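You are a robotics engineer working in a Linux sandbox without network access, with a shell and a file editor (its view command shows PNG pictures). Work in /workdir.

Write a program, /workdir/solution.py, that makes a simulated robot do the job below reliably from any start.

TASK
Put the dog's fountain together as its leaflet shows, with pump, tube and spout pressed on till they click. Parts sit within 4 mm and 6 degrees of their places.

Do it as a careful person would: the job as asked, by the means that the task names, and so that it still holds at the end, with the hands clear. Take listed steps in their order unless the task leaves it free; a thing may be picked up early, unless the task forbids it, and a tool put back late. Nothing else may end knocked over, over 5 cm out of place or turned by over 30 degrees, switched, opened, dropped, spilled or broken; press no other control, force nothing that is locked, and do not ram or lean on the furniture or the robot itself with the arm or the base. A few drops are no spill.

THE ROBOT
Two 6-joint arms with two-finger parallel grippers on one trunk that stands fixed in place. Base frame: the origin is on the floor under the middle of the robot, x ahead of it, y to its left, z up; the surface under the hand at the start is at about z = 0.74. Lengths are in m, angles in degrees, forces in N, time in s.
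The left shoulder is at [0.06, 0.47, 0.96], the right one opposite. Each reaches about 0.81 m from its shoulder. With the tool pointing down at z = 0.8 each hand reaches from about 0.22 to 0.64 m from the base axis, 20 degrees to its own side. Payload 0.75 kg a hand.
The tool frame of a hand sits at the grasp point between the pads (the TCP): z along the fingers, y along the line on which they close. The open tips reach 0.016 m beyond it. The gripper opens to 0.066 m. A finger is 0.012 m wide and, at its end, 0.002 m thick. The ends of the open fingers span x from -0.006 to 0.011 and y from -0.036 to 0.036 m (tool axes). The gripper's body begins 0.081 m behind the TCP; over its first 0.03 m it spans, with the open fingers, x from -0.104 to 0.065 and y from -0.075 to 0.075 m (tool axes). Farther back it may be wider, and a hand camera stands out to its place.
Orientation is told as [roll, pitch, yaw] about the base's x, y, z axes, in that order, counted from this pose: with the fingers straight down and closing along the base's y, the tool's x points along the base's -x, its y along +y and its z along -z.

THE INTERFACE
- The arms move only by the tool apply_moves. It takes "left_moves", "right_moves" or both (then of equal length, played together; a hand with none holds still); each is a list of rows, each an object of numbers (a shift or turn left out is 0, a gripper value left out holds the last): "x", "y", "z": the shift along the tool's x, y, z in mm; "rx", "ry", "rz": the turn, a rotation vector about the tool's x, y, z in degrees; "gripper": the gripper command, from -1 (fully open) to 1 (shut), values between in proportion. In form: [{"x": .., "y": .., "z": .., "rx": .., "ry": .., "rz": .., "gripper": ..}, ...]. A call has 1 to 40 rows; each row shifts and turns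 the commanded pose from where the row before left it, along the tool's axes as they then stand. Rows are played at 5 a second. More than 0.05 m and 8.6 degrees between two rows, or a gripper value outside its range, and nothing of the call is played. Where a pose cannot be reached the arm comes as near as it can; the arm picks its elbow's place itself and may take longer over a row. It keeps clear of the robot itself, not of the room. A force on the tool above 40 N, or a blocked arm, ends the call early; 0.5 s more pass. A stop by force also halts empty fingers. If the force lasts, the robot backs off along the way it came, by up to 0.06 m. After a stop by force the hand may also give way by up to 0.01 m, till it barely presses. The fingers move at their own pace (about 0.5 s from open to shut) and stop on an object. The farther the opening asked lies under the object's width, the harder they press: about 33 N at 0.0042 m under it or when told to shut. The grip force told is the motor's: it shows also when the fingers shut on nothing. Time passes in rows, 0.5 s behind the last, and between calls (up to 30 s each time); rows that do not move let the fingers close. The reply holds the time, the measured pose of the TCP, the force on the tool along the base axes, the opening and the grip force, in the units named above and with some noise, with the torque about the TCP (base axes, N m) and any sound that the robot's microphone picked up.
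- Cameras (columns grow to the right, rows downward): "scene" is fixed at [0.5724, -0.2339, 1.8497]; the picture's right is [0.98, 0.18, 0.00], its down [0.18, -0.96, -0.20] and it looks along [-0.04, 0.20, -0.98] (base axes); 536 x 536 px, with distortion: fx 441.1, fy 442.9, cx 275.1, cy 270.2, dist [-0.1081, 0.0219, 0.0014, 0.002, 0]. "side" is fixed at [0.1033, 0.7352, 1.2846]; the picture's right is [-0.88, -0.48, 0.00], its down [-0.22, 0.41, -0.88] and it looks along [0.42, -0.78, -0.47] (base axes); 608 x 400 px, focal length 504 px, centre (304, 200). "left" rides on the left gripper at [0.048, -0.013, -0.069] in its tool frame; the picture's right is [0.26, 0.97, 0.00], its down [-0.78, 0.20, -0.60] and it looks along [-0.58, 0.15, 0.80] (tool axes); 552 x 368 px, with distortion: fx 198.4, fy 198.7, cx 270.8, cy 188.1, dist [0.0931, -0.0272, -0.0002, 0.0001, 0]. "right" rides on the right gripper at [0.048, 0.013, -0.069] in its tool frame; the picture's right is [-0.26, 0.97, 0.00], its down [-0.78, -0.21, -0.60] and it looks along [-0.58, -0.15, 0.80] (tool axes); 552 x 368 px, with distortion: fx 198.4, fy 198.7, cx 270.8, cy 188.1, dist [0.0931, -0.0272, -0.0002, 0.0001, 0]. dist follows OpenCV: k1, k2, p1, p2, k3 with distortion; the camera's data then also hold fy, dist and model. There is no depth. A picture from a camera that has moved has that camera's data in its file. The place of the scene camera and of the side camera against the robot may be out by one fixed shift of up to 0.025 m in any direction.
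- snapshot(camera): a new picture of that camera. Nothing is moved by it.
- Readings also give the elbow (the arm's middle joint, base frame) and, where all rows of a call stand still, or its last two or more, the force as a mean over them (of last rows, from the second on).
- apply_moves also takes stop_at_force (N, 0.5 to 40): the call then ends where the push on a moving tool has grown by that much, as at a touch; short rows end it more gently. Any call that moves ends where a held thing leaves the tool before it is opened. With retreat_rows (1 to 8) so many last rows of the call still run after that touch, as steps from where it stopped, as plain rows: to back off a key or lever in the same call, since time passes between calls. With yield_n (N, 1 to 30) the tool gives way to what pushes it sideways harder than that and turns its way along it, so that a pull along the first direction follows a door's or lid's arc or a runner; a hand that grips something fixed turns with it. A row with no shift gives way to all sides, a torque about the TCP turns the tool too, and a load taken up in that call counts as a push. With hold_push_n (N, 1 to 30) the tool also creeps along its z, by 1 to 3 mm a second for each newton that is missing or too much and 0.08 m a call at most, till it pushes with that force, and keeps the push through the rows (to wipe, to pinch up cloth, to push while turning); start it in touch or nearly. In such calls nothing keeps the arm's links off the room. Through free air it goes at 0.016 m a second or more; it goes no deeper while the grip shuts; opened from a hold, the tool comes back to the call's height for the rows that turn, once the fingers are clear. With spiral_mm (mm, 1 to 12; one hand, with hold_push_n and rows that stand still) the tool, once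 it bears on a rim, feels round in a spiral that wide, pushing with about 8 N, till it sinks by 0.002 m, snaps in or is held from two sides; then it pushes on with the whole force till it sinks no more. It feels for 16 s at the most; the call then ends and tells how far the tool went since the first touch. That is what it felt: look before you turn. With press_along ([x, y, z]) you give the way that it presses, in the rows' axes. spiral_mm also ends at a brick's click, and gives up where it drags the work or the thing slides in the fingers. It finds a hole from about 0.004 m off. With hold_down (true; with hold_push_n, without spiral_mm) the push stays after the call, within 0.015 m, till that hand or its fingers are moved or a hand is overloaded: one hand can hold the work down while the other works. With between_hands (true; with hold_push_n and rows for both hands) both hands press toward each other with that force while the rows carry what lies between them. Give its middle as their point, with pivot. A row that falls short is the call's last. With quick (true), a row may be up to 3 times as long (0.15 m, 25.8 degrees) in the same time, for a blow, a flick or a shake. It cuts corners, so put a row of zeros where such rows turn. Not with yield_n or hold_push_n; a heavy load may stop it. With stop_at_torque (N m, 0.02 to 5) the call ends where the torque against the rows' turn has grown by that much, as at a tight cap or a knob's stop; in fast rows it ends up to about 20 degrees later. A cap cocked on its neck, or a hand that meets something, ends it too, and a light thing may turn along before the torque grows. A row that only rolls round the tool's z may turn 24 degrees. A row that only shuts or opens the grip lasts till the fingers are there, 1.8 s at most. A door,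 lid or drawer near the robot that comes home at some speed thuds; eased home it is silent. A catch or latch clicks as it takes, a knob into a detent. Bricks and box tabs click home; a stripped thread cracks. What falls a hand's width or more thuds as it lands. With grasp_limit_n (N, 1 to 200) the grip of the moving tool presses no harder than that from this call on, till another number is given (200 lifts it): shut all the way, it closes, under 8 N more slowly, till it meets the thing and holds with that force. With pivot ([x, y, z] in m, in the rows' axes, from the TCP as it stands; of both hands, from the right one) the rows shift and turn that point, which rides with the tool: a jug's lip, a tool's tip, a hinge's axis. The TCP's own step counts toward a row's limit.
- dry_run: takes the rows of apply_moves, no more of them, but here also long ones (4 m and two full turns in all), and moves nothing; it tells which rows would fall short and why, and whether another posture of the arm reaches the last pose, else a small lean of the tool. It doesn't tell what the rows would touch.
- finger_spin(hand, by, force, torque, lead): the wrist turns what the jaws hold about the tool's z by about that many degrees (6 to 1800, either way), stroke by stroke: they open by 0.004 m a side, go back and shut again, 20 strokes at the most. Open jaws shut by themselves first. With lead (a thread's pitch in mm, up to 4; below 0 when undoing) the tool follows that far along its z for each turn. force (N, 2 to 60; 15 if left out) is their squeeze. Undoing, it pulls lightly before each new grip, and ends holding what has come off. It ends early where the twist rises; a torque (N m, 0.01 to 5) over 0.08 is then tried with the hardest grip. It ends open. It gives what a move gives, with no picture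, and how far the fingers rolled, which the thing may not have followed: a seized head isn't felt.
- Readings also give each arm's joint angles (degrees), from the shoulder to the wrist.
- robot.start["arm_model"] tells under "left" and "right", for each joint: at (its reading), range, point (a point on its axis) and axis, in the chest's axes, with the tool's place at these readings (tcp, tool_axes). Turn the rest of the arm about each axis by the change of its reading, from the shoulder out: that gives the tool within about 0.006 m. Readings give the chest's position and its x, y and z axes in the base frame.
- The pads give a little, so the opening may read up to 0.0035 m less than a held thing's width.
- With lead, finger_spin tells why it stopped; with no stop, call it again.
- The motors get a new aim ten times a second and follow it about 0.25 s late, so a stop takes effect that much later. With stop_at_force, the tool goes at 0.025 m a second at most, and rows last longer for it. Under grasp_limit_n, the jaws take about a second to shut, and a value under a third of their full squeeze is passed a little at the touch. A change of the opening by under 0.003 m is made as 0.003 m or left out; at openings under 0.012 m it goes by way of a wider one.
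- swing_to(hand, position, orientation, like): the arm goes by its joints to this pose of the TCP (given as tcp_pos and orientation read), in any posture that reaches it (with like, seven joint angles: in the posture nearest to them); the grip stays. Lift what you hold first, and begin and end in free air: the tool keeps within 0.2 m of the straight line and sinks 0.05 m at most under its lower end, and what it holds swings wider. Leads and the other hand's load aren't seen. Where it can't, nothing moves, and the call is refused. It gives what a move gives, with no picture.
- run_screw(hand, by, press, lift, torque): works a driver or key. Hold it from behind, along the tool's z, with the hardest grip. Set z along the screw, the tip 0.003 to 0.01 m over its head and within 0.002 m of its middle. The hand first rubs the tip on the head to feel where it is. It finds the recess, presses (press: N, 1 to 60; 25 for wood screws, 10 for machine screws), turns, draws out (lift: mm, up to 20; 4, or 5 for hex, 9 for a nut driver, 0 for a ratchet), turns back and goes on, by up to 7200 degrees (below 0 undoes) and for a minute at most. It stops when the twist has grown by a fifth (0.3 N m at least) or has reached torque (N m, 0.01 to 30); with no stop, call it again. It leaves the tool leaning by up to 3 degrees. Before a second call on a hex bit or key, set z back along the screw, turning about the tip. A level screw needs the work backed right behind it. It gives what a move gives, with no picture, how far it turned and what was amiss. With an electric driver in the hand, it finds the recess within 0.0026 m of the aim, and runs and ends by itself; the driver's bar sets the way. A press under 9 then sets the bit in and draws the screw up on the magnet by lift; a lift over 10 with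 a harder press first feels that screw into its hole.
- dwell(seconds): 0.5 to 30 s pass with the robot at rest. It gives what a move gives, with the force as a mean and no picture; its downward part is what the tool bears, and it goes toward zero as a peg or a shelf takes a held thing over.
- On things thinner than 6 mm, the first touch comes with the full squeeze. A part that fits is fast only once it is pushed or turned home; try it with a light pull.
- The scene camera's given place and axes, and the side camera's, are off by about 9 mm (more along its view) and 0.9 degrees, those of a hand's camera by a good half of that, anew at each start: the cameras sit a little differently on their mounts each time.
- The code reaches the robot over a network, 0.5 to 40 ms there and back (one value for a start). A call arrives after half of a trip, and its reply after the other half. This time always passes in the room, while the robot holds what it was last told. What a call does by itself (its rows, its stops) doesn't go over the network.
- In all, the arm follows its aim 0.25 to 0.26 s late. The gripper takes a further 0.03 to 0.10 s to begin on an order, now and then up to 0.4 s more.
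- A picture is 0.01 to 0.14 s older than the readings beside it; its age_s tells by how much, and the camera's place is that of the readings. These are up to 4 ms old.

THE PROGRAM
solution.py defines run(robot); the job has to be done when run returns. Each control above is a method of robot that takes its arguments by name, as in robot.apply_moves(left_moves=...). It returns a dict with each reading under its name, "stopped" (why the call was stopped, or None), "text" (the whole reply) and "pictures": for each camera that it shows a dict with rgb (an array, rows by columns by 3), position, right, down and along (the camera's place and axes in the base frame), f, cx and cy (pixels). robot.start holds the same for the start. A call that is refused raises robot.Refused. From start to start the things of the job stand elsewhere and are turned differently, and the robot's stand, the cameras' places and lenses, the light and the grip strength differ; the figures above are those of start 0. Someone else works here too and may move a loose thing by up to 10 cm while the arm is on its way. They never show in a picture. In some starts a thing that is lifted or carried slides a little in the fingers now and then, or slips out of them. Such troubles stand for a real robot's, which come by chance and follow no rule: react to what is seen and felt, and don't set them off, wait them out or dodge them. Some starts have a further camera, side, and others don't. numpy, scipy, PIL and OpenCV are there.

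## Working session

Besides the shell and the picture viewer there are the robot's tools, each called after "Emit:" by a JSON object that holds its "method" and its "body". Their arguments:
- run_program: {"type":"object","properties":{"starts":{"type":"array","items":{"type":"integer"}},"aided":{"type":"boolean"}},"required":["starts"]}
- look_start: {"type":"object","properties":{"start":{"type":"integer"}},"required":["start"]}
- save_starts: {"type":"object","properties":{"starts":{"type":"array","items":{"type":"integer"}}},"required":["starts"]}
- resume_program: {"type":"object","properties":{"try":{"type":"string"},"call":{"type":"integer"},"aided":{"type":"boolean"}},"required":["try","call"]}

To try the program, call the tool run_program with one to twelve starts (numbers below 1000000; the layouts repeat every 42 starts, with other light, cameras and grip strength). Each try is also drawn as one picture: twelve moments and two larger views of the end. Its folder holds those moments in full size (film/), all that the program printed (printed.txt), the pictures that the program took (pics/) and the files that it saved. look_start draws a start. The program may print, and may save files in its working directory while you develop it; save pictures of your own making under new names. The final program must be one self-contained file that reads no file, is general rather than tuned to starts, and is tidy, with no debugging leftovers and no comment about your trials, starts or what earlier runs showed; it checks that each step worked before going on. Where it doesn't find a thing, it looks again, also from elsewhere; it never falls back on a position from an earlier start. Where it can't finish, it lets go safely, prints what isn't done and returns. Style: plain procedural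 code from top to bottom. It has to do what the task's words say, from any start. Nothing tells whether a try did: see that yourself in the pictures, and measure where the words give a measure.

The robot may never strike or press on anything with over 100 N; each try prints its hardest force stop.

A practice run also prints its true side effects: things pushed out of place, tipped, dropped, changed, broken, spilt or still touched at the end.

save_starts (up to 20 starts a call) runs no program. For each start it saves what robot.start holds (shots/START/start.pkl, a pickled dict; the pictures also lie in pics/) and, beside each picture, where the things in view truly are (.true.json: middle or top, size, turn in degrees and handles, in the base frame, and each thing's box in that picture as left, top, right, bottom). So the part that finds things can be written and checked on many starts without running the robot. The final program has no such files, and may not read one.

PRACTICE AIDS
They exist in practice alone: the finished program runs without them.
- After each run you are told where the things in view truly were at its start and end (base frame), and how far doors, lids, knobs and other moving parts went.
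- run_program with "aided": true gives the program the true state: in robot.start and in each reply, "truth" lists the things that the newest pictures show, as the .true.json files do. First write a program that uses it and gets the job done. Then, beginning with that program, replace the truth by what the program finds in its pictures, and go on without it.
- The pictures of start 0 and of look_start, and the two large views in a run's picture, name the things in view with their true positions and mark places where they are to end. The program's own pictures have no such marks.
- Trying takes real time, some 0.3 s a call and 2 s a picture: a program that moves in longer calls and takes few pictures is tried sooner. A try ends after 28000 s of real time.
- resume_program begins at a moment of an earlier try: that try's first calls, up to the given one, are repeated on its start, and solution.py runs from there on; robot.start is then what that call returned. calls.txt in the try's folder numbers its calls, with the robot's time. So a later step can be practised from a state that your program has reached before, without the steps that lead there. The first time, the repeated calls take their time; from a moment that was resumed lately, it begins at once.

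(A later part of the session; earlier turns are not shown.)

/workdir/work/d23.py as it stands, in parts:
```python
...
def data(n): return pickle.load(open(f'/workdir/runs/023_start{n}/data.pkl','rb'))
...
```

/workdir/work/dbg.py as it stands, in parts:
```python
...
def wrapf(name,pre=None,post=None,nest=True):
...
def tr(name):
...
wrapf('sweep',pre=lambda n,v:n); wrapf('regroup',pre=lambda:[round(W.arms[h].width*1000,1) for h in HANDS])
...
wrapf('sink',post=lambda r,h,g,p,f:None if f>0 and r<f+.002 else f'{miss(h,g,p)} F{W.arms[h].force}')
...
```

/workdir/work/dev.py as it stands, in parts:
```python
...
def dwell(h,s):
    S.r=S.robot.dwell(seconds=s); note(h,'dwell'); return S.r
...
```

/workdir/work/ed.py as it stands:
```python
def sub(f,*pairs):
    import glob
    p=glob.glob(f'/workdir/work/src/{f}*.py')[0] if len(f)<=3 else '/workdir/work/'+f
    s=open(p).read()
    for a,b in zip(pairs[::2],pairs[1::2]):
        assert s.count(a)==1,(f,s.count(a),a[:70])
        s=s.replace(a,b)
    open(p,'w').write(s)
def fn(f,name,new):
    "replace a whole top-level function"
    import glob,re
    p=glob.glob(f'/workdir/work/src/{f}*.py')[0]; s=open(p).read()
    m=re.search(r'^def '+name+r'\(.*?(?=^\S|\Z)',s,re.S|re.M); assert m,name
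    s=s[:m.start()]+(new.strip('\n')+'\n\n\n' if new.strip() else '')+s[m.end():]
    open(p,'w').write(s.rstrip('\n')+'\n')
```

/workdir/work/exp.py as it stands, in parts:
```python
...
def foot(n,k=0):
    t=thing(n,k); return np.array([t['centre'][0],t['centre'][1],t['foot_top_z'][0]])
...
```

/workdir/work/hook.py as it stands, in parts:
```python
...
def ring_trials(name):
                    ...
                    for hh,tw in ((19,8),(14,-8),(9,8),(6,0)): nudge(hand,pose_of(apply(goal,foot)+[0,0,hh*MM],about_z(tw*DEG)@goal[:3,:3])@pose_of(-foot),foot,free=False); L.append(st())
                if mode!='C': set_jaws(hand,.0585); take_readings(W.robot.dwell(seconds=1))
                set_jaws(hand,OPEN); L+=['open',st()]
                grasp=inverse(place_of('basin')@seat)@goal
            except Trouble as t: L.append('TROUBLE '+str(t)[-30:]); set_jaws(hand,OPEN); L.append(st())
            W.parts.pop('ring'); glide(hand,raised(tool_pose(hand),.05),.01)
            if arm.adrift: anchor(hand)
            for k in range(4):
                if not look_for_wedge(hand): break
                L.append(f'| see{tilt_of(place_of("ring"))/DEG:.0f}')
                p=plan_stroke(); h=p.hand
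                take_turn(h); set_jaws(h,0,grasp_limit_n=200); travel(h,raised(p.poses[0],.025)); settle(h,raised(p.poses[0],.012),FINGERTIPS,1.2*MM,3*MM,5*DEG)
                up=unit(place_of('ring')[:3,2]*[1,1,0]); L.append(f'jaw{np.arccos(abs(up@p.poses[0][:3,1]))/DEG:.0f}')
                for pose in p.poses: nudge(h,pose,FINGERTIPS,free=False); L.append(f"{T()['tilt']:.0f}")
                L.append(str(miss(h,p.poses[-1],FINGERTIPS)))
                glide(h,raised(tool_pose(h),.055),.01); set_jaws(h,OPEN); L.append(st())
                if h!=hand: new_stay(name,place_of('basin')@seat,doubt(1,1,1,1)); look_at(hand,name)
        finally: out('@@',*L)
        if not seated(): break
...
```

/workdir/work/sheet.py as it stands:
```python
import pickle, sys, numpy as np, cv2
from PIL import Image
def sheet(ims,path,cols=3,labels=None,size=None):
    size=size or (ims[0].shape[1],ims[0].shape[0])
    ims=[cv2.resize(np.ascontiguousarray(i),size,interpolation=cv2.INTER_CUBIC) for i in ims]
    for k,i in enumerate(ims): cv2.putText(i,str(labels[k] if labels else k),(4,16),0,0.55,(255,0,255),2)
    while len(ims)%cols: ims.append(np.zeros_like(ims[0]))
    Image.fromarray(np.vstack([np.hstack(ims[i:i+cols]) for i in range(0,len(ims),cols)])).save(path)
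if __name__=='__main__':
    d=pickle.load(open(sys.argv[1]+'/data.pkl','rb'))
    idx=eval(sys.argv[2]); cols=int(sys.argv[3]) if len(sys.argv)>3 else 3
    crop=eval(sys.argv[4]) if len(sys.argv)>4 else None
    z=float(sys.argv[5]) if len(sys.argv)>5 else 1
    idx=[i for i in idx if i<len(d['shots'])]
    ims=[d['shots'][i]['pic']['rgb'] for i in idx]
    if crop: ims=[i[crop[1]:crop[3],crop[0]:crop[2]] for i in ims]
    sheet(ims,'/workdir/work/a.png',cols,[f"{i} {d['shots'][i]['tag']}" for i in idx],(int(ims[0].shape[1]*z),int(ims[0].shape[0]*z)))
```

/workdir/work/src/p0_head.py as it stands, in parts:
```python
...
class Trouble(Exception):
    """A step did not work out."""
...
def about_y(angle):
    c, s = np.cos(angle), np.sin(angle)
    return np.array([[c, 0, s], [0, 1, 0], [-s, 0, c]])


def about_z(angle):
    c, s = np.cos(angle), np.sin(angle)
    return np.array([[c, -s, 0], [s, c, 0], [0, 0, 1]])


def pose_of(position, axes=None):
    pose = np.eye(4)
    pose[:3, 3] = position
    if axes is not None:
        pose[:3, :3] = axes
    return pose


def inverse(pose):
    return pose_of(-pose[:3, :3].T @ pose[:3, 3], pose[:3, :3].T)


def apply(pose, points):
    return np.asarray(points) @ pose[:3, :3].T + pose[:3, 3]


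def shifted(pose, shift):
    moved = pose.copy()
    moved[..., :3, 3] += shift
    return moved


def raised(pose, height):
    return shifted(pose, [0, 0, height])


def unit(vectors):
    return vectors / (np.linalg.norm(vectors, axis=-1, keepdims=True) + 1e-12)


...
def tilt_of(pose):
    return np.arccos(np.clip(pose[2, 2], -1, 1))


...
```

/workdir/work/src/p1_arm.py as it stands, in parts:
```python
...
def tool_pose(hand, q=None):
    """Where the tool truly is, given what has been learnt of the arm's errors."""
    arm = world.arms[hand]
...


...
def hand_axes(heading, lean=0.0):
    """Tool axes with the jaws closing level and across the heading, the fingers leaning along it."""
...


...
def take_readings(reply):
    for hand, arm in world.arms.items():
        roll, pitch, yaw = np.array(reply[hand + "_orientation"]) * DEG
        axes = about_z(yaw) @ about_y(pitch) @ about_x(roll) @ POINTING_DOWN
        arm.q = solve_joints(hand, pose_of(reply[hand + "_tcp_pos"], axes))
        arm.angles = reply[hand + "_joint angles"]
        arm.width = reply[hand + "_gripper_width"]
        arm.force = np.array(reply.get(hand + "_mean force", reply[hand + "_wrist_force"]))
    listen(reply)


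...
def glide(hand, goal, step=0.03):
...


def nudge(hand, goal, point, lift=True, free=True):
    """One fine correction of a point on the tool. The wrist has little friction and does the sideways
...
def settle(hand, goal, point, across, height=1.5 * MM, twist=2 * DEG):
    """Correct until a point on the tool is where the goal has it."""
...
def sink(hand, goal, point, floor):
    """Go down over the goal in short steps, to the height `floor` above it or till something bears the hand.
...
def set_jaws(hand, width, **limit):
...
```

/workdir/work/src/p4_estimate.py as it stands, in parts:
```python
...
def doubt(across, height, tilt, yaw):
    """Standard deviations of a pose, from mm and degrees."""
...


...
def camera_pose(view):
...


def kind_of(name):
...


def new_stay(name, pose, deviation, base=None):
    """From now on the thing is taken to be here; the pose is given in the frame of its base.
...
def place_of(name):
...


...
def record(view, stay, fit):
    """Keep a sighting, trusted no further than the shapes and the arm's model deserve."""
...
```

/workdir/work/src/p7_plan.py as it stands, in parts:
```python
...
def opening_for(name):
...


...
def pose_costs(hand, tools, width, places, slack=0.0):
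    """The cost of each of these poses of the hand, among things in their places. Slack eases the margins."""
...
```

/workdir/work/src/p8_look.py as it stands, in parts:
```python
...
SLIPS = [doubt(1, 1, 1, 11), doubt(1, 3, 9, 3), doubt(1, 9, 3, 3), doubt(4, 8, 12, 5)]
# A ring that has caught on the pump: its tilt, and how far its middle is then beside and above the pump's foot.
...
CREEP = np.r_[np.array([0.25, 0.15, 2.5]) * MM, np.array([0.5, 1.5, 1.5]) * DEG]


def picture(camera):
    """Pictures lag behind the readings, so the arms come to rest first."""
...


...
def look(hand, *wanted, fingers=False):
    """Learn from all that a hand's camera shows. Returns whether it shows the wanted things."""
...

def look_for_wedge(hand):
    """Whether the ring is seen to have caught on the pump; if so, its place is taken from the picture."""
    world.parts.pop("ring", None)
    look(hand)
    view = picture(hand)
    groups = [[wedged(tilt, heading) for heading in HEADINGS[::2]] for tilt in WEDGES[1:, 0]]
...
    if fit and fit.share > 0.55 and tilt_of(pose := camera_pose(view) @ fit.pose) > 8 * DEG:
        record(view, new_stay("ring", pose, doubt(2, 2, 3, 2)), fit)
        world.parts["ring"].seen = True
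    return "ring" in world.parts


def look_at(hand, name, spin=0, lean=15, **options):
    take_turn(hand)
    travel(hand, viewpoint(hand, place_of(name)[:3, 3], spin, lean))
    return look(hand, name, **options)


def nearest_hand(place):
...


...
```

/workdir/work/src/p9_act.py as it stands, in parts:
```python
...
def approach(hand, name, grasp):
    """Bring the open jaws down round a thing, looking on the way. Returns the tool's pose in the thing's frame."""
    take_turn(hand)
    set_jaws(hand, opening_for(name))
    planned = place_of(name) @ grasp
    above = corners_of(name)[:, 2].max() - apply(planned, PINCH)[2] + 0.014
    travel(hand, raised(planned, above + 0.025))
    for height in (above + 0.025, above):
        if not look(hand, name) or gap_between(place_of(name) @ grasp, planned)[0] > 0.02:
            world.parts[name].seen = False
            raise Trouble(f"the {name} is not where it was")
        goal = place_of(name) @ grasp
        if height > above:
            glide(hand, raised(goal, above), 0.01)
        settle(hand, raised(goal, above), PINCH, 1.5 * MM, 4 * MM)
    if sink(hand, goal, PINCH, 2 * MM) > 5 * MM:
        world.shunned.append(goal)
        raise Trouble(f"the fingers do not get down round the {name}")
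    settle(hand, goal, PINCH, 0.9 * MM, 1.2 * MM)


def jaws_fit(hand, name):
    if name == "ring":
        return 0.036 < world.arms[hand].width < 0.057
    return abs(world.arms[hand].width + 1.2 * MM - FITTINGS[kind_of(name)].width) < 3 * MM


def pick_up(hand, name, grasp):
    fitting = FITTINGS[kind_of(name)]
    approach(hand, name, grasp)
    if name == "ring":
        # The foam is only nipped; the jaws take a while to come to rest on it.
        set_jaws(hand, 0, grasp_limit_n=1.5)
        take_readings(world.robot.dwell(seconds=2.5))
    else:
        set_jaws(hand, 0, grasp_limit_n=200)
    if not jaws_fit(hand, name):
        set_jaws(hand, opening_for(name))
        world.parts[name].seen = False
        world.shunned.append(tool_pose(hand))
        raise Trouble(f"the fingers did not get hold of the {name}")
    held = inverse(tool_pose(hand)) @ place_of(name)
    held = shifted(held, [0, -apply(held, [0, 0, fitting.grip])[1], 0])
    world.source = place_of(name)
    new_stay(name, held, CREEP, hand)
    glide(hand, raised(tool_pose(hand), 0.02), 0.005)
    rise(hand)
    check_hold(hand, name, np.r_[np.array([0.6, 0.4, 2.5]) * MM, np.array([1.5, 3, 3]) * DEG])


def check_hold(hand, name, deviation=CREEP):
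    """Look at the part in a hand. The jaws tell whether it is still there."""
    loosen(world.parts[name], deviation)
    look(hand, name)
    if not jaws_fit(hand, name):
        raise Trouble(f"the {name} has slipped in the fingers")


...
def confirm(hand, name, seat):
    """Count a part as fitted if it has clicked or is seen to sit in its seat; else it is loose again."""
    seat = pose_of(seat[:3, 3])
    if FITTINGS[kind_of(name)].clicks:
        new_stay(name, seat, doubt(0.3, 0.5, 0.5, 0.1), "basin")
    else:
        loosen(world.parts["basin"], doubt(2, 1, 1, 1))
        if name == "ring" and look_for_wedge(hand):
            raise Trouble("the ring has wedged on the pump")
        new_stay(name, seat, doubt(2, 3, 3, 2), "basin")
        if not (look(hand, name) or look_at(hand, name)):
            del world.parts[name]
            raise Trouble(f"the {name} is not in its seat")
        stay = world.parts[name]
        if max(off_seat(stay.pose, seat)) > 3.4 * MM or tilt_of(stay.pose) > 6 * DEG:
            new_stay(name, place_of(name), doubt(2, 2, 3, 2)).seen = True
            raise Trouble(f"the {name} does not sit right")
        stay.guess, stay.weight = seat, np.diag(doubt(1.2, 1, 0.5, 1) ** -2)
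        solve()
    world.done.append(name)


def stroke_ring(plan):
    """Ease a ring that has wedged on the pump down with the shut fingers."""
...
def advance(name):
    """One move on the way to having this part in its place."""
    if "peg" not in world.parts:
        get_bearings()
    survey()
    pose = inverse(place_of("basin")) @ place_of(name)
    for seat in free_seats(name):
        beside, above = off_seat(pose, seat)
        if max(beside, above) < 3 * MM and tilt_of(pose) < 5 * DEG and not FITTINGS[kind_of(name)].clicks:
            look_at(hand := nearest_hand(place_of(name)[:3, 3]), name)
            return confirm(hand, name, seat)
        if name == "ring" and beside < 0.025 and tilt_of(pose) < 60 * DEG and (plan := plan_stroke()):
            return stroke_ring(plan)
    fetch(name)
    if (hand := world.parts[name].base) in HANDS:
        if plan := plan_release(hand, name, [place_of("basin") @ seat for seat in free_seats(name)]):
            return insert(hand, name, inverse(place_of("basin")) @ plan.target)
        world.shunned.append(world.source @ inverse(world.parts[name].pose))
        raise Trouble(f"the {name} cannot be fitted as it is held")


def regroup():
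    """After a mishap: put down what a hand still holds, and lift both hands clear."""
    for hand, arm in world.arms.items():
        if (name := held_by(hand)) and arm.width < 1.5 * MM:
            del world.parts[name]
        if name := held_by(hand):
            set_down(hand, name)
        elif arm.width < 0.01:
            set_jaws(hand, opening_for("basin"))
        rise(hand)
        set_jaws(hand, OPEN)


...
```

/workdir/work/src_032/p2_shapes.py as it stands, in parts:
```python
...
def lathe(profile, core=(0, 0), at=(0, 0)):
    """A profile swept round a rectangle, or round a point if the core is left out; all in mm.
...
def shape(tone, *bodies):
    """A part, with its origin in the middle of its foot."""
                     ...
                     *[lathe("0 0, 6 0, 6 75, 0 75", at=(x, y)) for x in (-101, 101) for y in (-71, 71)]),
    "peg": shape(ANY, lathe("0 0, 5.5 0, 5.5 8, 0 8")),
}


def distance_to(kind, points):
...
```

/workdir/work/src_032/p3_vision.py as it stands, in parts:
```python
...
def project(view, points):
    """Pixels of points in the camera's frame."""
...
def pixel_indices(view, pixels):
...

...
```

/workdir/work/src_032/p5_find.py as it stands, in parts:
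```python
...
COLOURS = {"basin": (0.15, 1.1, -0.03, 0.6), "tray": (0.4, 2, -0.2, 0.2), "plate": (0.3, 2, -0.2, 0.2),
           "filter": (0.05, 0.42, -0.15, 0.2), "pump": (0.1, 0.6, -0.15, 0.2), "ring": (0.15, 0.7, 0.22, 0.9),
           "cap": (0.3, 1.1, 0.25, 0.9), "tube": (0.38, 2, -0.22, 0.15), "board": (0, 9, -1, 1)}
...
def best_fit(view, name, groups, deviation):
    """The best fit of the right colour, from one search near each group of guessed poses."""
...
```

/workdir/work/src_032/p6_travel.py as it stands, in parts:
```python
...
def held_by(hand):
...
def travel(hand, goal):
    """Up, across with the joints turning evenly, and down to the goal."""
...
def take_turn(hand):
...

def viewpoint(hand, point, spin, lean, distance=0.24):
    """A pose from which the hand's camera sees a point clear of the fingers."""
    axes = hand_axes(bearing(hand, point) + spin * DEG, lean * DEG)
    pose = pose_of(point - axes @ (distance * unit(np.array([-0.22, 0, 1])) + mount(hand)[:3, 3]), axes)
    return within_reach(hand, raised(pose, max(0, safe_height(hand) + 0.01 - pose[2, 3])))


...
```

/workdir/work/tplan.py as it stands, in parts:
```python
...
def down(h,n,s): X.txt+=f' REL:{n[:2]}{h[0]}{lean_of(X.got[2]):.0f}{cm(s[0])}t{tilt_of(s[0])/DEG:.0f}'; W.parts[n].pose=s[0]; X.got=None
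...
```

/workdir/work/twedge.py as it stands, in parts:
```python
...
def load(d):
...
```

View /workdir/work/a.png

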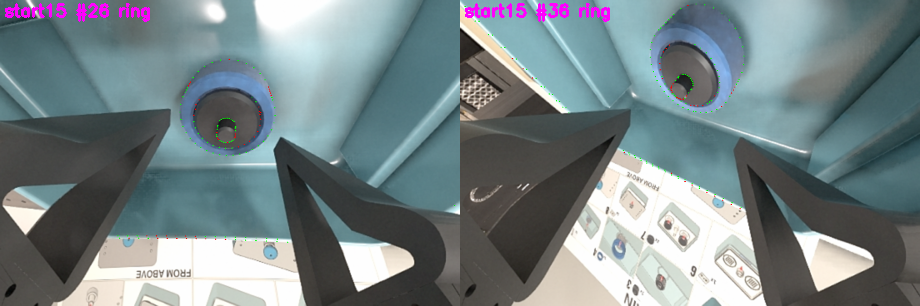

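```bash
cd /workdir/work; python3 - <<'E'
from twedge import *
R={}
for f in sorted(glob.glob('../runs/03[0-6]*/data.pkl')):
    for d in pickle.load(open(f,'rb')):
        if 'mount' not in d or not d['fits']: continue
        v=None
        for n,pose,sh,m,su,_ in d['fits']:
            if sh>.6 and su<25 and m>20 and SHAPES[kind_of(n)].round:
                v=v or load(d); k=kind_of(n)
                for z in (0,1):
                    fl=SHAPES[k].flesh.copy()
                    if z: fl[:,2]=(fl[:,2]+2*SHAPES[k].hull[:,2].max())/3 if k!='pump' else fl[:,2]
                    where=pixel_indices(v,project(v,apply(pose,fl)))
                    if v.covered[where].all(): continue
                    r,g,b=np.median(v.rgb[where][~v.covered[where]],axis=0)/v.white
                    R.setdefault((k,z),[]).append(((r+g+b)/3,(b-r)/(b+r)))
np.set_printoptions(precision=2)
for k in sorted(R):
    a=np.array(R[k]); lo,hi,l,m=COLOURS[k[0]]
    print(k,len(a),np.percentile(a[:,0],[0,1,50,99,100]),np.percentile(a[:,1],[0,1,50,99,100]),'out %.3f'%np.mean(~((a[:,0]>lo)&(a[:,0]<hi)&(a[:,1]>l)&(a[:,1]<m))),COLOURS[k[0]])
E
```

```text
('cap', 0) 331 [0.22 0.25 0.64 0.92 0.97] [0.09 0.28 0.43 0.53 0.57] out 0.082 (0.3, 1.1, 0.25, 0.9)
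('cap', 1) 329 [0.26 0.33 0.65 0.95 1.  ] [0.16 0.31 0.44 0.54 0.57] out 0.012 (0.3, 1.1, 0.25, 0.9)
('filter', 0) 725 [0.1  0.11 0.27 0.62 0.84] [-0.08 -0.05  0.04  0.17  0.33] out 0.152 (0.05, 0.42, -0.15, 0.2)
('filter', 1) 722 [0.11 0.12 0.27 0.73 0.84] [-0.07 -0.05  0.04  0.17  0.27] out 0.173 (0.05, 0.42, -0.15, 0.2)
('pump', 0) 352 [0.06 0.08 0.25 0.47 0.51] [-0.21 -0.16  0.04  0.44  0.49] out 0.131 (0.1, 0.6, -0.15, 0.2)
('pump', 1) 352 [0.06 0.08 0.25 0.47 0.51] [-0.21 -0.16  0.04  0.44  0.49] out 0.131 (0.1, 0.6, -0.15, 0.2)
('ring', 0) 543 [0.15 0.17 0.35 0.56 0.63] [0.1  0.13 0.41 0.54 0.58] out 0.055 (0.15, 0.7, 0.22, 0.9)
('ring', 1) 543 [0.23 0.26 0.46 0.7  0.74] [0.23 0.27 0.44 0.55 0.57] out 0.017 (0.15, 0.7, 0.22, 0.9)
('tube', 0) 508 [0.14 0.19 0.57 0.94 1.  ] [-0.14 -0.11  0.01  0.12  0.41] out 0.087 (0.38, 2, -0.22, 0.15)
('tube', 1) 486 [0.19 0.2  0.55 1.01 1.07] [-0.14 -0.11  0.    0.12  0.17] out 0.156 (0.38, 2, -0.22, 0.15)
```

```bash
cd /workdir/work; python3 - <<'E'
from twedge import *
R={}
for f in sorted(glob.glob('../runs/03[0-6]*/data.pkl')):
    for i,d in enumerate(pickle.load(open(f,'rb'))):
        if 'mount' not in d or not d['fits']: continue
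        v=None
        for n,pose,sh,m,su,_ in d['fits']:
            if sh>.6 and su<25 and m>20 and abs((d['eye']@pose)[2,3]-.75)<.003 and n!='board':
                v=v or load(d); k=kind_of(n)
                where=pixel_indices(v,project(v,apply(pose,SHAPES[k].flesh)))
                if v.covered[where].all(): continue
                r,g,b=np.median(v.rgb[where][~v.covered[where]],axis=0)/v.white
                R.setdefault(k,[]).append(((r+g+b)/3,(b-r)/(b+r),n in d['tag']))
np.set_printoptions(precision=2)
for k in sorted(R):
    a=np.array(R[k]); lo,hi,l,m=COLOURS[k]; bad=~((a[:,0]>lo)&(a[:,0]<hi)&(a[:,1]>l)&(a[:,1]<m))
    print(k,len(a),np.percentile(a[:,0],[0,1,50,99,100]),np.percentile(a[:,1],[0,1,50,99,100]),'out %.3f wanted %.3f'%(np.mean(bad),np.mean(bad[a[:,2]>0])),COLOURS[k])
E
```

```text
basin 1111 [0.12 0.21 0.42 0.93 0.98] [-0.09 -0.05  0.19  0.41  0.46] out 0.022 wanted 0.004 (0.15, 1.1, -0.03, 0.6)
cap 251 [0.28 0.41 0.68 0.94 0.97] [0.09 0.2  0.44 0.53 0.55] out 0.016 wanted 0.000 (0.3, 1.1, 0.25, 0.9)
filter 473 [0.13 0.16 0.32 0.62 0.67] [-0.07 -0.04  0.05  0.17  0.33] out 0.230 wanted 0.000 (0.05, 0.42, -0.15, 0.2)
plate 722 [0.33 0.36 0.58 1.04 1.11] [-0.19 -0.1   0.    0.24  0.32] out 0.015 wanted 0.000 (0.3, 2, -0.2, 0.2)
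pump 169 [0.12 0.13 0.28 0.49 0.51] [-0.08 -0.05  0.04  0.14  0.15] out 0.000 wanted 0.000 (0.1, 0.6, -0.15, 0.2)
ring 214 [0.19 0.2  0.38 0.55 0.63] [0.21 0.26 0.45 0.55 0.58] out 0.005 wanted 0.000 (0.15, 0.7, 0.22, 0.9)
tray 557 [0.27 0.3  0.75 1.01 1.1 ] [-0.17 -0.15 -0.    0.33  0.38] out 0.039 wanted 0.000 (0.4, 2, -0.2, 0.2)
tube 173 [0.18 0.2  0.62 0.97 1.  ] [-0.14 -0.13 -0.01  0.11  0.41] out 0.040 wanted 0.000 (0.38, 2, -0.22, 0.15)
```

```bash
cd /workdir/work; python3 - <<'E'
from ed import *
sub('p2','''    "peg": shape(ANY, lathe("0 0, 5.5 0, 5.5 8, 0 8")),
}
''','''    "peg": shape(ANY, lathe("0 0, 5.5 0, 5.5 8, 0 8")),
}
SHAPES["ring"].flesh[:, 2] = 0.018                   # round the pump, only its top shows its colour
''')
sub('p5','"ring": (0.15, 0.7, 0.22, 0.9)','"ring": (0.15, 0.8, 0.2, 0.9)')
E
```

```text
(no output)
```

Emit:
{"method": "run_program", "body": {"starts": [6,15,7,22], "aided": true}}

```text
start 6: the program ran to its end; ended at 215 s after 167 calls; force stops 0; side effects: none; picture: runs/037_start6/film.png
truly, at the start (base frame, m): fountain basin middle [0.603, -0.22, 0.787], turned -171.0 degrees; foam ring middle [0.406, -0.562, 0.761], turned 131.0 degrees; filter tray middle [0.567, 0.004, 0.762], turned -153.0 degrees; carbon filter middle [0.36, 0.054, 0.757], turned -53.0 degrees; carbon filter middle [0.336, -0.057, 0.757], turned -44.0 degrees; drinking plate middle [0.571, -0.529, 0.762], turned 108.0 degrees; water pump middle [0.34, -0.176, 0.77], turned 115.0 degrees; riser tube middle [0.369, -0.364, 0.788], turned -89.0 degrees; spout cap middle [0.326, -0.306, 0.763], turned 180.0 degrees; beige work board middle [0.469, -0.278, 0.749], turned -89.0 degrees
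truly, at the end (base frame, m): fountain basin middle [0.605, -0.22, 0.787], turned -171.0 degrees; foam ring middle [0.664, -0.19, 0.767], turned 78.0 degrees; filter tray middle [0.567, 0.004, 0.762], turned -153.0 degrees; carbon filter middle [0.36, 0.054, 0.757], turned -53.0 degrees; carbon filter middle [0.336, -0.057, 0.757], turned -44.0 degrees; drinking plate middle [0.571, -0.529, 0.762], turned 108.0 degrees; water pump middle [0.605, -0.22, 0.776], turned 80.0 degrees; riser tube middle [0.369, -0.364, 0.788], turned -89.0 degrees; spout cap middle [0.326, -0.306, 0.763], turned 180.0 degrees; beige work board middle [0.469, -0.278, 0.749], turned -89.0 degrees; dog fountain leaflet middle [0.845, -0.3, 0.873], turned -88.0 degrees; folded blue shorts middle [0.462, 0.445, 0.764], turned -89.0 degrees; folded grey shorts middle [0.454, 0.442, 0.748], turned -91.0 degrees

start 15: the program ran to its end; ended at 241 s after 196 calls; force stops 0; side effects: none; picture: runs/037_start15/film.png
truly, at the start (base frame, m): fountain basin middle [0.55, 0.106, 0.787], turned -104.0 degrees; foam ring middle [0.33, 0.038, 0.761], turned -103.0 degrees; filter tray middle [0.523, 0.326, 0.762], turned 171.0 degrees; carbon filter middle [0.355, 0.375, 0.757], turned -93.0 degrees; carbon filter middle [0.304, 0.281, 0.757], turned 36.0 degrees; drinking plate middle [0.525, -0.172, 0.762], turned -29.0 degrees; water pump middle [0.323, 0.155, 0.77], turned -89.0 degrees; riser tube middle [0.325, -0.02, 0.788], turned -89.0 degrees; spout cap middle [0.318, -0.227, 0.763], turned 80.0 degrees; beige work board middle [0.424, 0.066, 0.749], turned -89.0 degrees
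truly, at the end (base frame, m): fountain basin middle [0.55, 0.107, 0.787], turned -104.0 degrees; foam ring middle [0.588, 0.073, 0.785], turned -144.0 degrees; filter tray middle [0.523, 0.326, 0.762], turned 171.0 degrees; carbon filter middle [0.355, 0.375, 0.757], turned -93.0 degrees; carbon filter middle [0.304, 0.281, 0.757], turned 36.0 degrees; drinking plate middle [0.525, -0.172, 0.762], turned -29.0 degrees; water pump middle [0.55, 0.107, 0.776], turned -74.0 degrees; riser tube middle [0.325, -0.02, 0.788], turned -89.0 degrees; spout cap middle [0.318, -0.227, 0.763], turned 80.0 degrees; beige work board middle [0.424, 0.066, 0.749], turned -89.0 degrees; dog fountain leaflet middle [0.782, 0.001, 0.873], turned -93.0 degrees

start 7: the program ran to its end; ended at 632 s after 560 calls; force stops 0; side effects: none; picture: runs/037_start7/film.png
truly, at the start (base frame, m): fountain basin middle [0.513, -0.176, 0.787], turned 84.0 degrees; foam ring middle [0.321, -0.015, 0.76], turned -96.0 degrees; filter tray middle [0.583, 0.215, 0.762], turned -94.0 degrees; carbon filter middle [0.414, 0.271, 0.757], turned -28.0 degrees; carbon filter middle [0.417, 0.034, 0.757], turned -36.0 degrees; drinking plate middle [0.525, -0.451, 0.762], turned 89.0 degrees; water pump middle [0.38, 0.112, 0.77], turned 21.0 degrees; riser tube middle [0.376, -0.219, 0.788], turned -94.0 degrees; spout cap middle [0.369, -0.115, 0.763], turned -98.0 degrees; beige work board middle [0.483, -0.142, 0.749], turned -94.0 degrees
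truly, at the end (base frame, m): fountain basin middle [0.513, -0.176, 0.787], turned 84.0 degrees; foam ring middle [0.513, -0.176, 0.772], turned -148.0 degrees; filter tray middle [0.583, 0.215, 0.762], turned -94.0 degrees; carbon filter middle [0.414, 0.271, 0.757], turned -28.0 degrees; carbon filter middle [0.417, 0.034, 0.757], turned -36.0 degrees; drinking plate middle [0.525, -0.451, 0.762], turned 89.0 degrees; water pump middle [0.513, -0.176, 0.776], turned 49.0 degrees; riser tube middle [0.377, -0.219, 0.788], turned -94.0 degrees; spout cap middle [0.369, -0.115, 0.763], turned -98.0 degrees; beige work board middle [0.483, -0.142, 0.749], turned -94.0 degrees; folded blue shorts middle [0.462, 0.645, 0.764], turned -89.0 degrees; folded grey shorts middle [0.454, 0.642, 0.748], turned -91.0 degrees; dog fountain leaflet middle [0.799, -0.081, 0.873], turned -88.0 degrees

start 22: the program ran to its end; ended at 302 s after 240 calls; force stops 0; side effects: none; picture: runs/037_start22/film.png
truly, at the start (base frame, m): fountain basin middle [0.582, -0.199, 0.787], turned -12.0 degrees; foam ring middle [0.388, -0.43, 0.761], turned -160.0 degrees; filter tray middle [0.592, 0.183, 0.762], turned 126.0 degrees; carbon filter middle [0.43, 0.243, 0.757], turned 62.0 degrees; carbon filter middle [0.393, 0.102, 0.757], turned -151.0 degrees; drinking plate middle [0.581, -0.43, 0.762], turned 144.0 degrees; water pump middle [0.458, -0.04, 0.77], turned 35.0 degrees; riser tube middle [0.393, -0.241, 0.788], turned -91.0 degrees; spout cap middle [0.313, -0.18, 0.758], turned 156.0 degrees; beige work board middle [0.495, -0.158, 0.749], turned -91.0 degrees
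truly, at the end (base frame, m): fountain basin middle [0.582, -0.199, 0.787], turned -12.0 degrees; foam ring middle [0.406, -0.527, 0.761], turned -158.0 degrees; filter tray middle [0.592, 0.183, 0.762], turned 126.0 degrees; carbon filter middle [0.43, 0.243, 0.757], turned 62.0 degrees; carbon filter middle [0.393, 0.102, 0.757], turned -151.0 degrees; drinking plate middle [0.581, -0.43, 0.762], turned 144.0 degrees; water pump middle [0.582, -0.199, 0.776], turned 26.0 degrees; riser tube middle [0.393, -0.241, 0.788], turned -91.0 degrees; spout cap middle [0.313, -0.18, 0.758], turned 156.0 degrees; beige work board middle [0.495, -0.158, 0.749], turned -91.0 degrees; dog fountain leaflet middle [0.825, -0.23, 0.873], turned -91.0 degrees; folded blue shorts middle [0.462, 0.545, 0.764], turned -89.0 degrees; folded grey shorts middle [0.454, 0.542, 0.748], turned -91.0 degrees
```

```bash
cd /workdir/runs; for d in 037*; do echo $d; grep -E '@@|Error' $d/log.txt | cut -c8-400; tail -1 $d/log.txt; done
```

```text
037_start15
 B 0 55.1 48.3/1.5 mouth o1z46t1 o1z42t5 w54.5 o1z42t5 o1z39t5 o1z33t6 o0z22t0 o0z22t0 open o0z22t0
 A 2.5 54.3 52.4/2.0 mouth o51z35t119 open o51z35t119
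 >> end
 196 end t=240 real=265 cpu=19
037_start22
 B 0 TROUBLE the ring is not where it was o372z11t0
 A 2.5 TROUBLE the ring is not where it was o372z11t0
 C 0 TROUBLE the ring is not where it was o372z11t0
 A 0 TROUBLE the ring is not where it was o372z11t0
 B 0 TROUBLE the ring is not where it was o372z11t0
 A 0 TROUBLE the ring is not where it was o372z11t0
 B 0 TROUBLE the ring is not where it was o372z11t0
 C 0 TROUBLE the ring is not where it was o372z11t0
 A 5 TROUBLE the ring is not where it was o372z11t0
 B 0 TROUBLE the ring is not where it was o372z11t0
 A 2.5 TROUBLE the ring is not where it was o372z11t0
 A 8 TROUBLE the ring is not where it was o372z11t0
 >> end
 240 end t=302 real=339 cpu=59
037_start6
 B 0 54.0 50.3/1.2 mouth o1z46t1 o3z38t17 w54.4 o2z38t17 o1z34t12 o1z33t9 o1z34t9 o1z34t8 open o0z22t0
 A 2.5 52.9 52.5/3.4 mouth o66z17t180 open o66z17t180
 >> end
 167 end t=215 real=248 cpu=19
037_start7
 B 0 53.3 49.8/0.7 mouth o1z47t2 o8z36t36 w55.0 o9z36t36 o9z37t37 o8z37t36 o9z37t37 o9z37t36 open o8z36t35 | see33 jaw10 35 35 30 26 21 18 14 11 0 0 [-0.1  0.  -0.1] o1z22t0
 A 2.5 52.8 52.8/2.9 TROUBLE d pose is now the measured one o16z35t44 | see42 jaw10 44 44 43 42 40 32 27 24 24 16 24 23 22 [ 5.4  5.1 14.1] o4z36t22 | see22 jaw10 22 22 21 19 15 11 0 0 [-0.4  0.3 -1.1] o1z22t0
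 C 0 54.2 54.2/3.8 mouth o1z48t2 open o15z35t45 | see44 jaw10 44 44 44 39 36 35 17 17 17 17 16 15 14 [ 0.9 -0.6  1.1] o2z34t14 | see11 jaw10 14 14 0 0 0 0 [0.3 0.5 2.3] o1z22t0
 A 0 52.6 52.8/3.5 mouth o4z36t25 open o4z36t25 | see23 jaw10 25 25 22 18 16 11 0 0 [-0.9  0.4  0.5] o0z22t0
 B 0 48.1 48.7/0.0 mouth o0z22t0 o0z22t0 w55.0 o0z22t0 o0z22t0 o0z22t0 o0z22t0 o0z22t0 open o0z22t0
 A 0 48.1 48.1/0.1 mouth o0z22t0 open o0z22t0
 B 0 48.2 48.1/0.1 mouth o0z22t0 o0z22t0 w54.1 o0z22t0 o0z22t0 o0z22t0 o0z22t0 o0z22t0 open o0z22t0
 C 0 TROUBLE the ring is not where it was o0z22t0
 A 5 TROUBLE the ring is not where it was o0z22t0
 B 0 TROUBLE the ring is not where it was o0z22t0
 A 2.5 TROUBLE the ring is not where it was o0z22t0
 A 8 TROUBLE the ring is not where it was o0z22t0
 >> end
 560 end t=632 real=709 cpu=61
```

```bash
cd /workdir/work; mv hook.py hook_ring2.py; python3 - <<'E'
from ed import *
fn('p7','plan_stroke','''
def plan_stroke(hand):
    """Poses of the shut fingers that draw the high side of a wedged ring outward from within, or None."""
    ring = place_of("ring")
    frame = pose_of(place_of("pump")[:3, 3], about_z(np.arctan2(-ring[1, 2], -ring[0, 2])))
    edge = apply(inverse(frame) @ ring, 0.0215 * unit(ring[2, :3] * [1, 1, 0]) + [0, 0, 0.022]) / MM
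    over_nipple = [(x, 0, 43 + (11 - x) / 3) for x in np.arange(11, edge[0] - 11, -4)[::-1]]
    way = apply(frame, MM * np.array(over_nipple + [(11.5, 0, 36), (15, 0, 35), (18.5, 0, 34.5), (22, 0, 34), (22, 0, 34)]))
    tools = np.array([pose_of(way[-1], frame[:3, :3] @ about_y(aside * DEG) @ hand_axes(heading * DEG, lean * DEG))
                      for heading in (-100, -90, -80, 80, 90, 100) for lean in range(-30, 31, 5) for aside in range(-20, 21, 10)])
    tools = tools @ pose_of(-FINGERTIPS)
    places = {name: place_of(name) for name in world.parts if name not in ("ring", "pump")}
    costs = pose_costs(hand, tools, 0, places) + (tools[:, :3, 2] @ frame[:3, 0] / 0.2) ** 2
    return [shifted(tools[np.argmin(costs)], point - way[-1]) for point in way] if np.isfinite(costs.min()) else None
''')
fn('p9','stroke_ring','''
def free_ring(hand):
    """As long as the ring is seen to be wedged on the pump, stroke it level with the shut fingers."""
    for _ in range(4):
        if not look_for_wedge(hand):
            return
        if not (poses := plan_stroke(hand)):
            break
        set_jaws(hand, 0, grasp_limit_n=200)
        travel(hand, raised(poses[0], 0.025))
        settle(hand, raised(poses[0], 0.012), FINGERTIPS, 1.2 * MM, 3 * MM, 5 * DEG)
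        for pose in poses:
            nudge(hand, pose, FINGERTIPS, free=False)
        glide(hand, raised(tool_pose(hand), 0.055), 0.01)
        set_jaws(hand, OPEN)
    raise Trouble("the ring is wedged on the pump")
''')
fn('p9','jaws_fit','''
def is_held(hand, name):
    """The opening tells; as the jaws stop short on the foam, there the squeeze or the picture has to."""
    if name == "ring":
        return world.arms[hand].squeeze > 0.4 or world.parts[name].seen
    return abs(world.arms[hand].width + 1.2 * MM - FITTINGS[kind_of(name)].width) < 3 * MM
''')
sub('p9','''        set_jaws(hand, 0, grasp_limit_n=1.5)
        take_readings(world.robot.dwell(seconds=2.5))''','''        set_jaws(hand, 0.05, grasp_limit_n=1.5)
        take_readings(world.robot.dwell(seconds=2.5))''',
'''    if not jaws_fit(hand, name):
        set_jaws''','''    if not is_held(hand, name):
        set_jaws''','''    if not jaws_fit(hand, name):
        raise''','''    if not is_held(hand, name):
        raise''',
'''Look at the part in a hand. The jaws tell whether it is still there.''','''Look at the part in a hand, and make sure that it is still there.''',
'''    if name == "ring":
        set_jaws(hand, 0.0585)
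        take_readings(world.robot.dwell(seconds=1.5))
    set_jaws(hand, opening_for(name))
    glide''','''    set_jaws(hand, opening_for(name))
    glide''',
'''    if name == "ring":
        # The nipped ring is too narrow for the pump; let go at its mouth, it rounds out and slides down.
        sink(hand, goal, foot, entry - 1.5 * MM)
        settle(hand, raised(goal, entry - MM), foot, MM, 2.5 * MM, 5 * DEG)
        return 0
    return sink(hand, goal, foot, -4 * MM)
''','''    return twist_on(hand, goal, foot, entry) if name == "ring" else sink(hand, goal, foot, -4 * MM)


def twist_on(hand, goal, foot, entry):
    """The nipped ring is too narrow for the pump: let it round out at the mouth, and twist it down in loose jaws."""
    sink(hand, goal, foot, entry - 1.5 * MM)
    settle(hand, raised(goal, entry - MM), foot, MM, 2.5 * MM, 5 * DEG)
    set_jaws(hand, 0.0545, grasp_limit_n=200)
    take_readings(world.robot.dwell(seconds=1))
    for height, twist in ((19, 8), (14, -8), (9, 8), (6, 0)):
        axes = about_z(twist * DEG) @ goal[:3, :3]
        nudge(hand, pose_of(apply(goal, foot) + [0, 0, height * MM] - axes @ foot, axes), foot, free=False)
    return 0
''',
'''        if name == "ring" and look_for_wedge(hand):
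            raise Trouble("the ring has wedged on the pump")
''','''        if name == "ring":
            free_ring(hand)
''',
'''        if max(beside, above) < 3 * MM and tilt_of(pose) < 5 * DEG and not FITTINGS[kind_of(name)].clicks:
            look_at(hand := nearest_hand(place_of(name)[:3, 3]), name)
            return confirm(hand, name, seat)
        if name == "ring" and beside < 0.025 and tilt_of(pose) < 60 * DEG and (plan := plan_stroke()):
            return stroke_ring(plan)
''','''        seated = max(beside, above) < 3 * MM and tilt_of(pose) < 5 * DEG and not FITTINGS[kind_of(name)].clicks
        if seated or name == "ring" and beside < 0.025:
            look_at(hand := nearest_hand(place_of(name)[:3, 3]), name, distance=0.16)
            return confirm(hand, name, seat)
''',
'''        if (name := held_by(hand)) and arm.width < 1.5 * MM:
''','''        if (name := held_by(hand)) and (arm.width < 1.5 * MM or name == "ring" and not is_held(hand, name)):
''')
sub('p8','''def look_at(hand, name, spin=0, lean=15, **options):
    take_turn(hand)
    travel(hand, viewpoint(hand, place_of(name)[:3, 3], spin, lean))''','''def look_at(hand, name, spin=0, lean=15, distance=0.24, **options):
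    take_turn(hand)
    travel(hand, viewpoint(hand, place_of(name)[:3, 3], spin, lean, distance))''',
'''# A ring that has caught on the pump: its tilt, and how far its middle is then beside and above the pump's foot.
WEDGES = np.array([(0, 0, 28), (12, 1.3, 28), (17, 2.2, 29.5), (22, 3.7, 30), (29, 6, 30.5), (36, 8.6, 30), (45, 15, 29.5), (54, 20, 29)]) * [DEG, MM, MM]
CREEP = np.r_[np.array([0.25, 0.15, 2.5]) * MM, np.array([0.5, 1.5, 1.5]) * DEG]
''','''CREEP = np.r_[np.array([0.25, 0.15, 2.5]) * MM, np.array([0.5, 1.5, 1.5]) * DEG]
# A ring that has caught on the pump: its tilt, and how far its middle is then beside and above the pump's foot.
WEDGES = np.array([(12, 1.3, 27.5), (17, 2.2, 29.5), (22, 3.7, 30), (29, 6, 30.5), (36, 8.6, 30), (45, 15, 29.5), (54, 20, 29)]) * [DEG, MM, MM]
''')
fn('p8','wedged','')
fn('p8','look_for_wedge','''
def look_for_wedge(hand):
    """Whether the ring is seen to have caught on the pump; if so, its place is taken from the picture."""
    world.parts.pop("ring", None)
    look(hand)
    view, pump = picture(hand), place_of("pump")
    leaning = [pose_of([beside, 0, above], about_y(tilt)) @ pose_of([0, 0, -0.011]) for tilt, beside, above in WEDGES]
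    groups = [[pump @ pose_of(0, about_z(heading)) @ pose for heading in HEADINGS[::2]] for pose in leaning]
    fit = best_fit(view, "ring", groups + [[place_of("basin") @ FITTINGS["ring"].seats[0]]], doubt(1, 1.2, 2, 0.01))
    if fit and fit.share > 0.55 and tilt_of(pose := camera_pose(view) @ fit.pose) > 8 * DEG:
        record(view, new_stay("ring", pose, doubt(2, 2, 3, 2)), fit)
        world.parts["ring"].seen = True
    return "ring" in world.parts
''')
sub('p1','''        arm.width = reply[hand + "_gripper_width"]
''','''        arm.width, arm.squeeze = reply[hand + "_gripper_width"], reply[hand + "_grip_force"]
''')
sub('dbg.py',"""wrapf('stroke_ring',pre=lambda p:f'{p.hand} {p.cost:.1f}'+tr('ring'))""","""wrapf('look_for_wedge',post=lambda r,h:f'>> wedge {tilt_of(place_of("ring"))/DEG:.0f}'+tr('ring') if r else 'no'+tr('ring'))""")
sub('p6',"def viewpoint(hand, point, spin, lean, distance=0.24):","def viewpoint(hand, point, spin, lean, distance):")
E
grep -n "viewpoint(" src/*.py
```

```text
src/p6_travel.py:54:def viewpoint(hand, point, spin, lean, distance):
src/p8_look.py:83:    travel(hand, viewpoint(hand, place_of(name)[:3, 3], spin, lean, distance))
src/p8_look.py:127:        travel(hand, viewpoint(hand, np.r_[place, BOARD_TOP], (-40, 0, 40)[world.sweeps % 3], 10, 0.26))
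src/p8_look.py:170:        travel(hand, viewpoint(hand, apply(place_of("board"), [-0.06, 0, 0]), 0, 15))
```

```bash
cd /workdir/work; python3 - <<'E'
from ed import *
sub('p8','[-0.06, 0, 0]), 0, 15))','[-0.06, 0, 0]), 0, 15, 0.24))')
import lib
E
```

```text
(no output)
```

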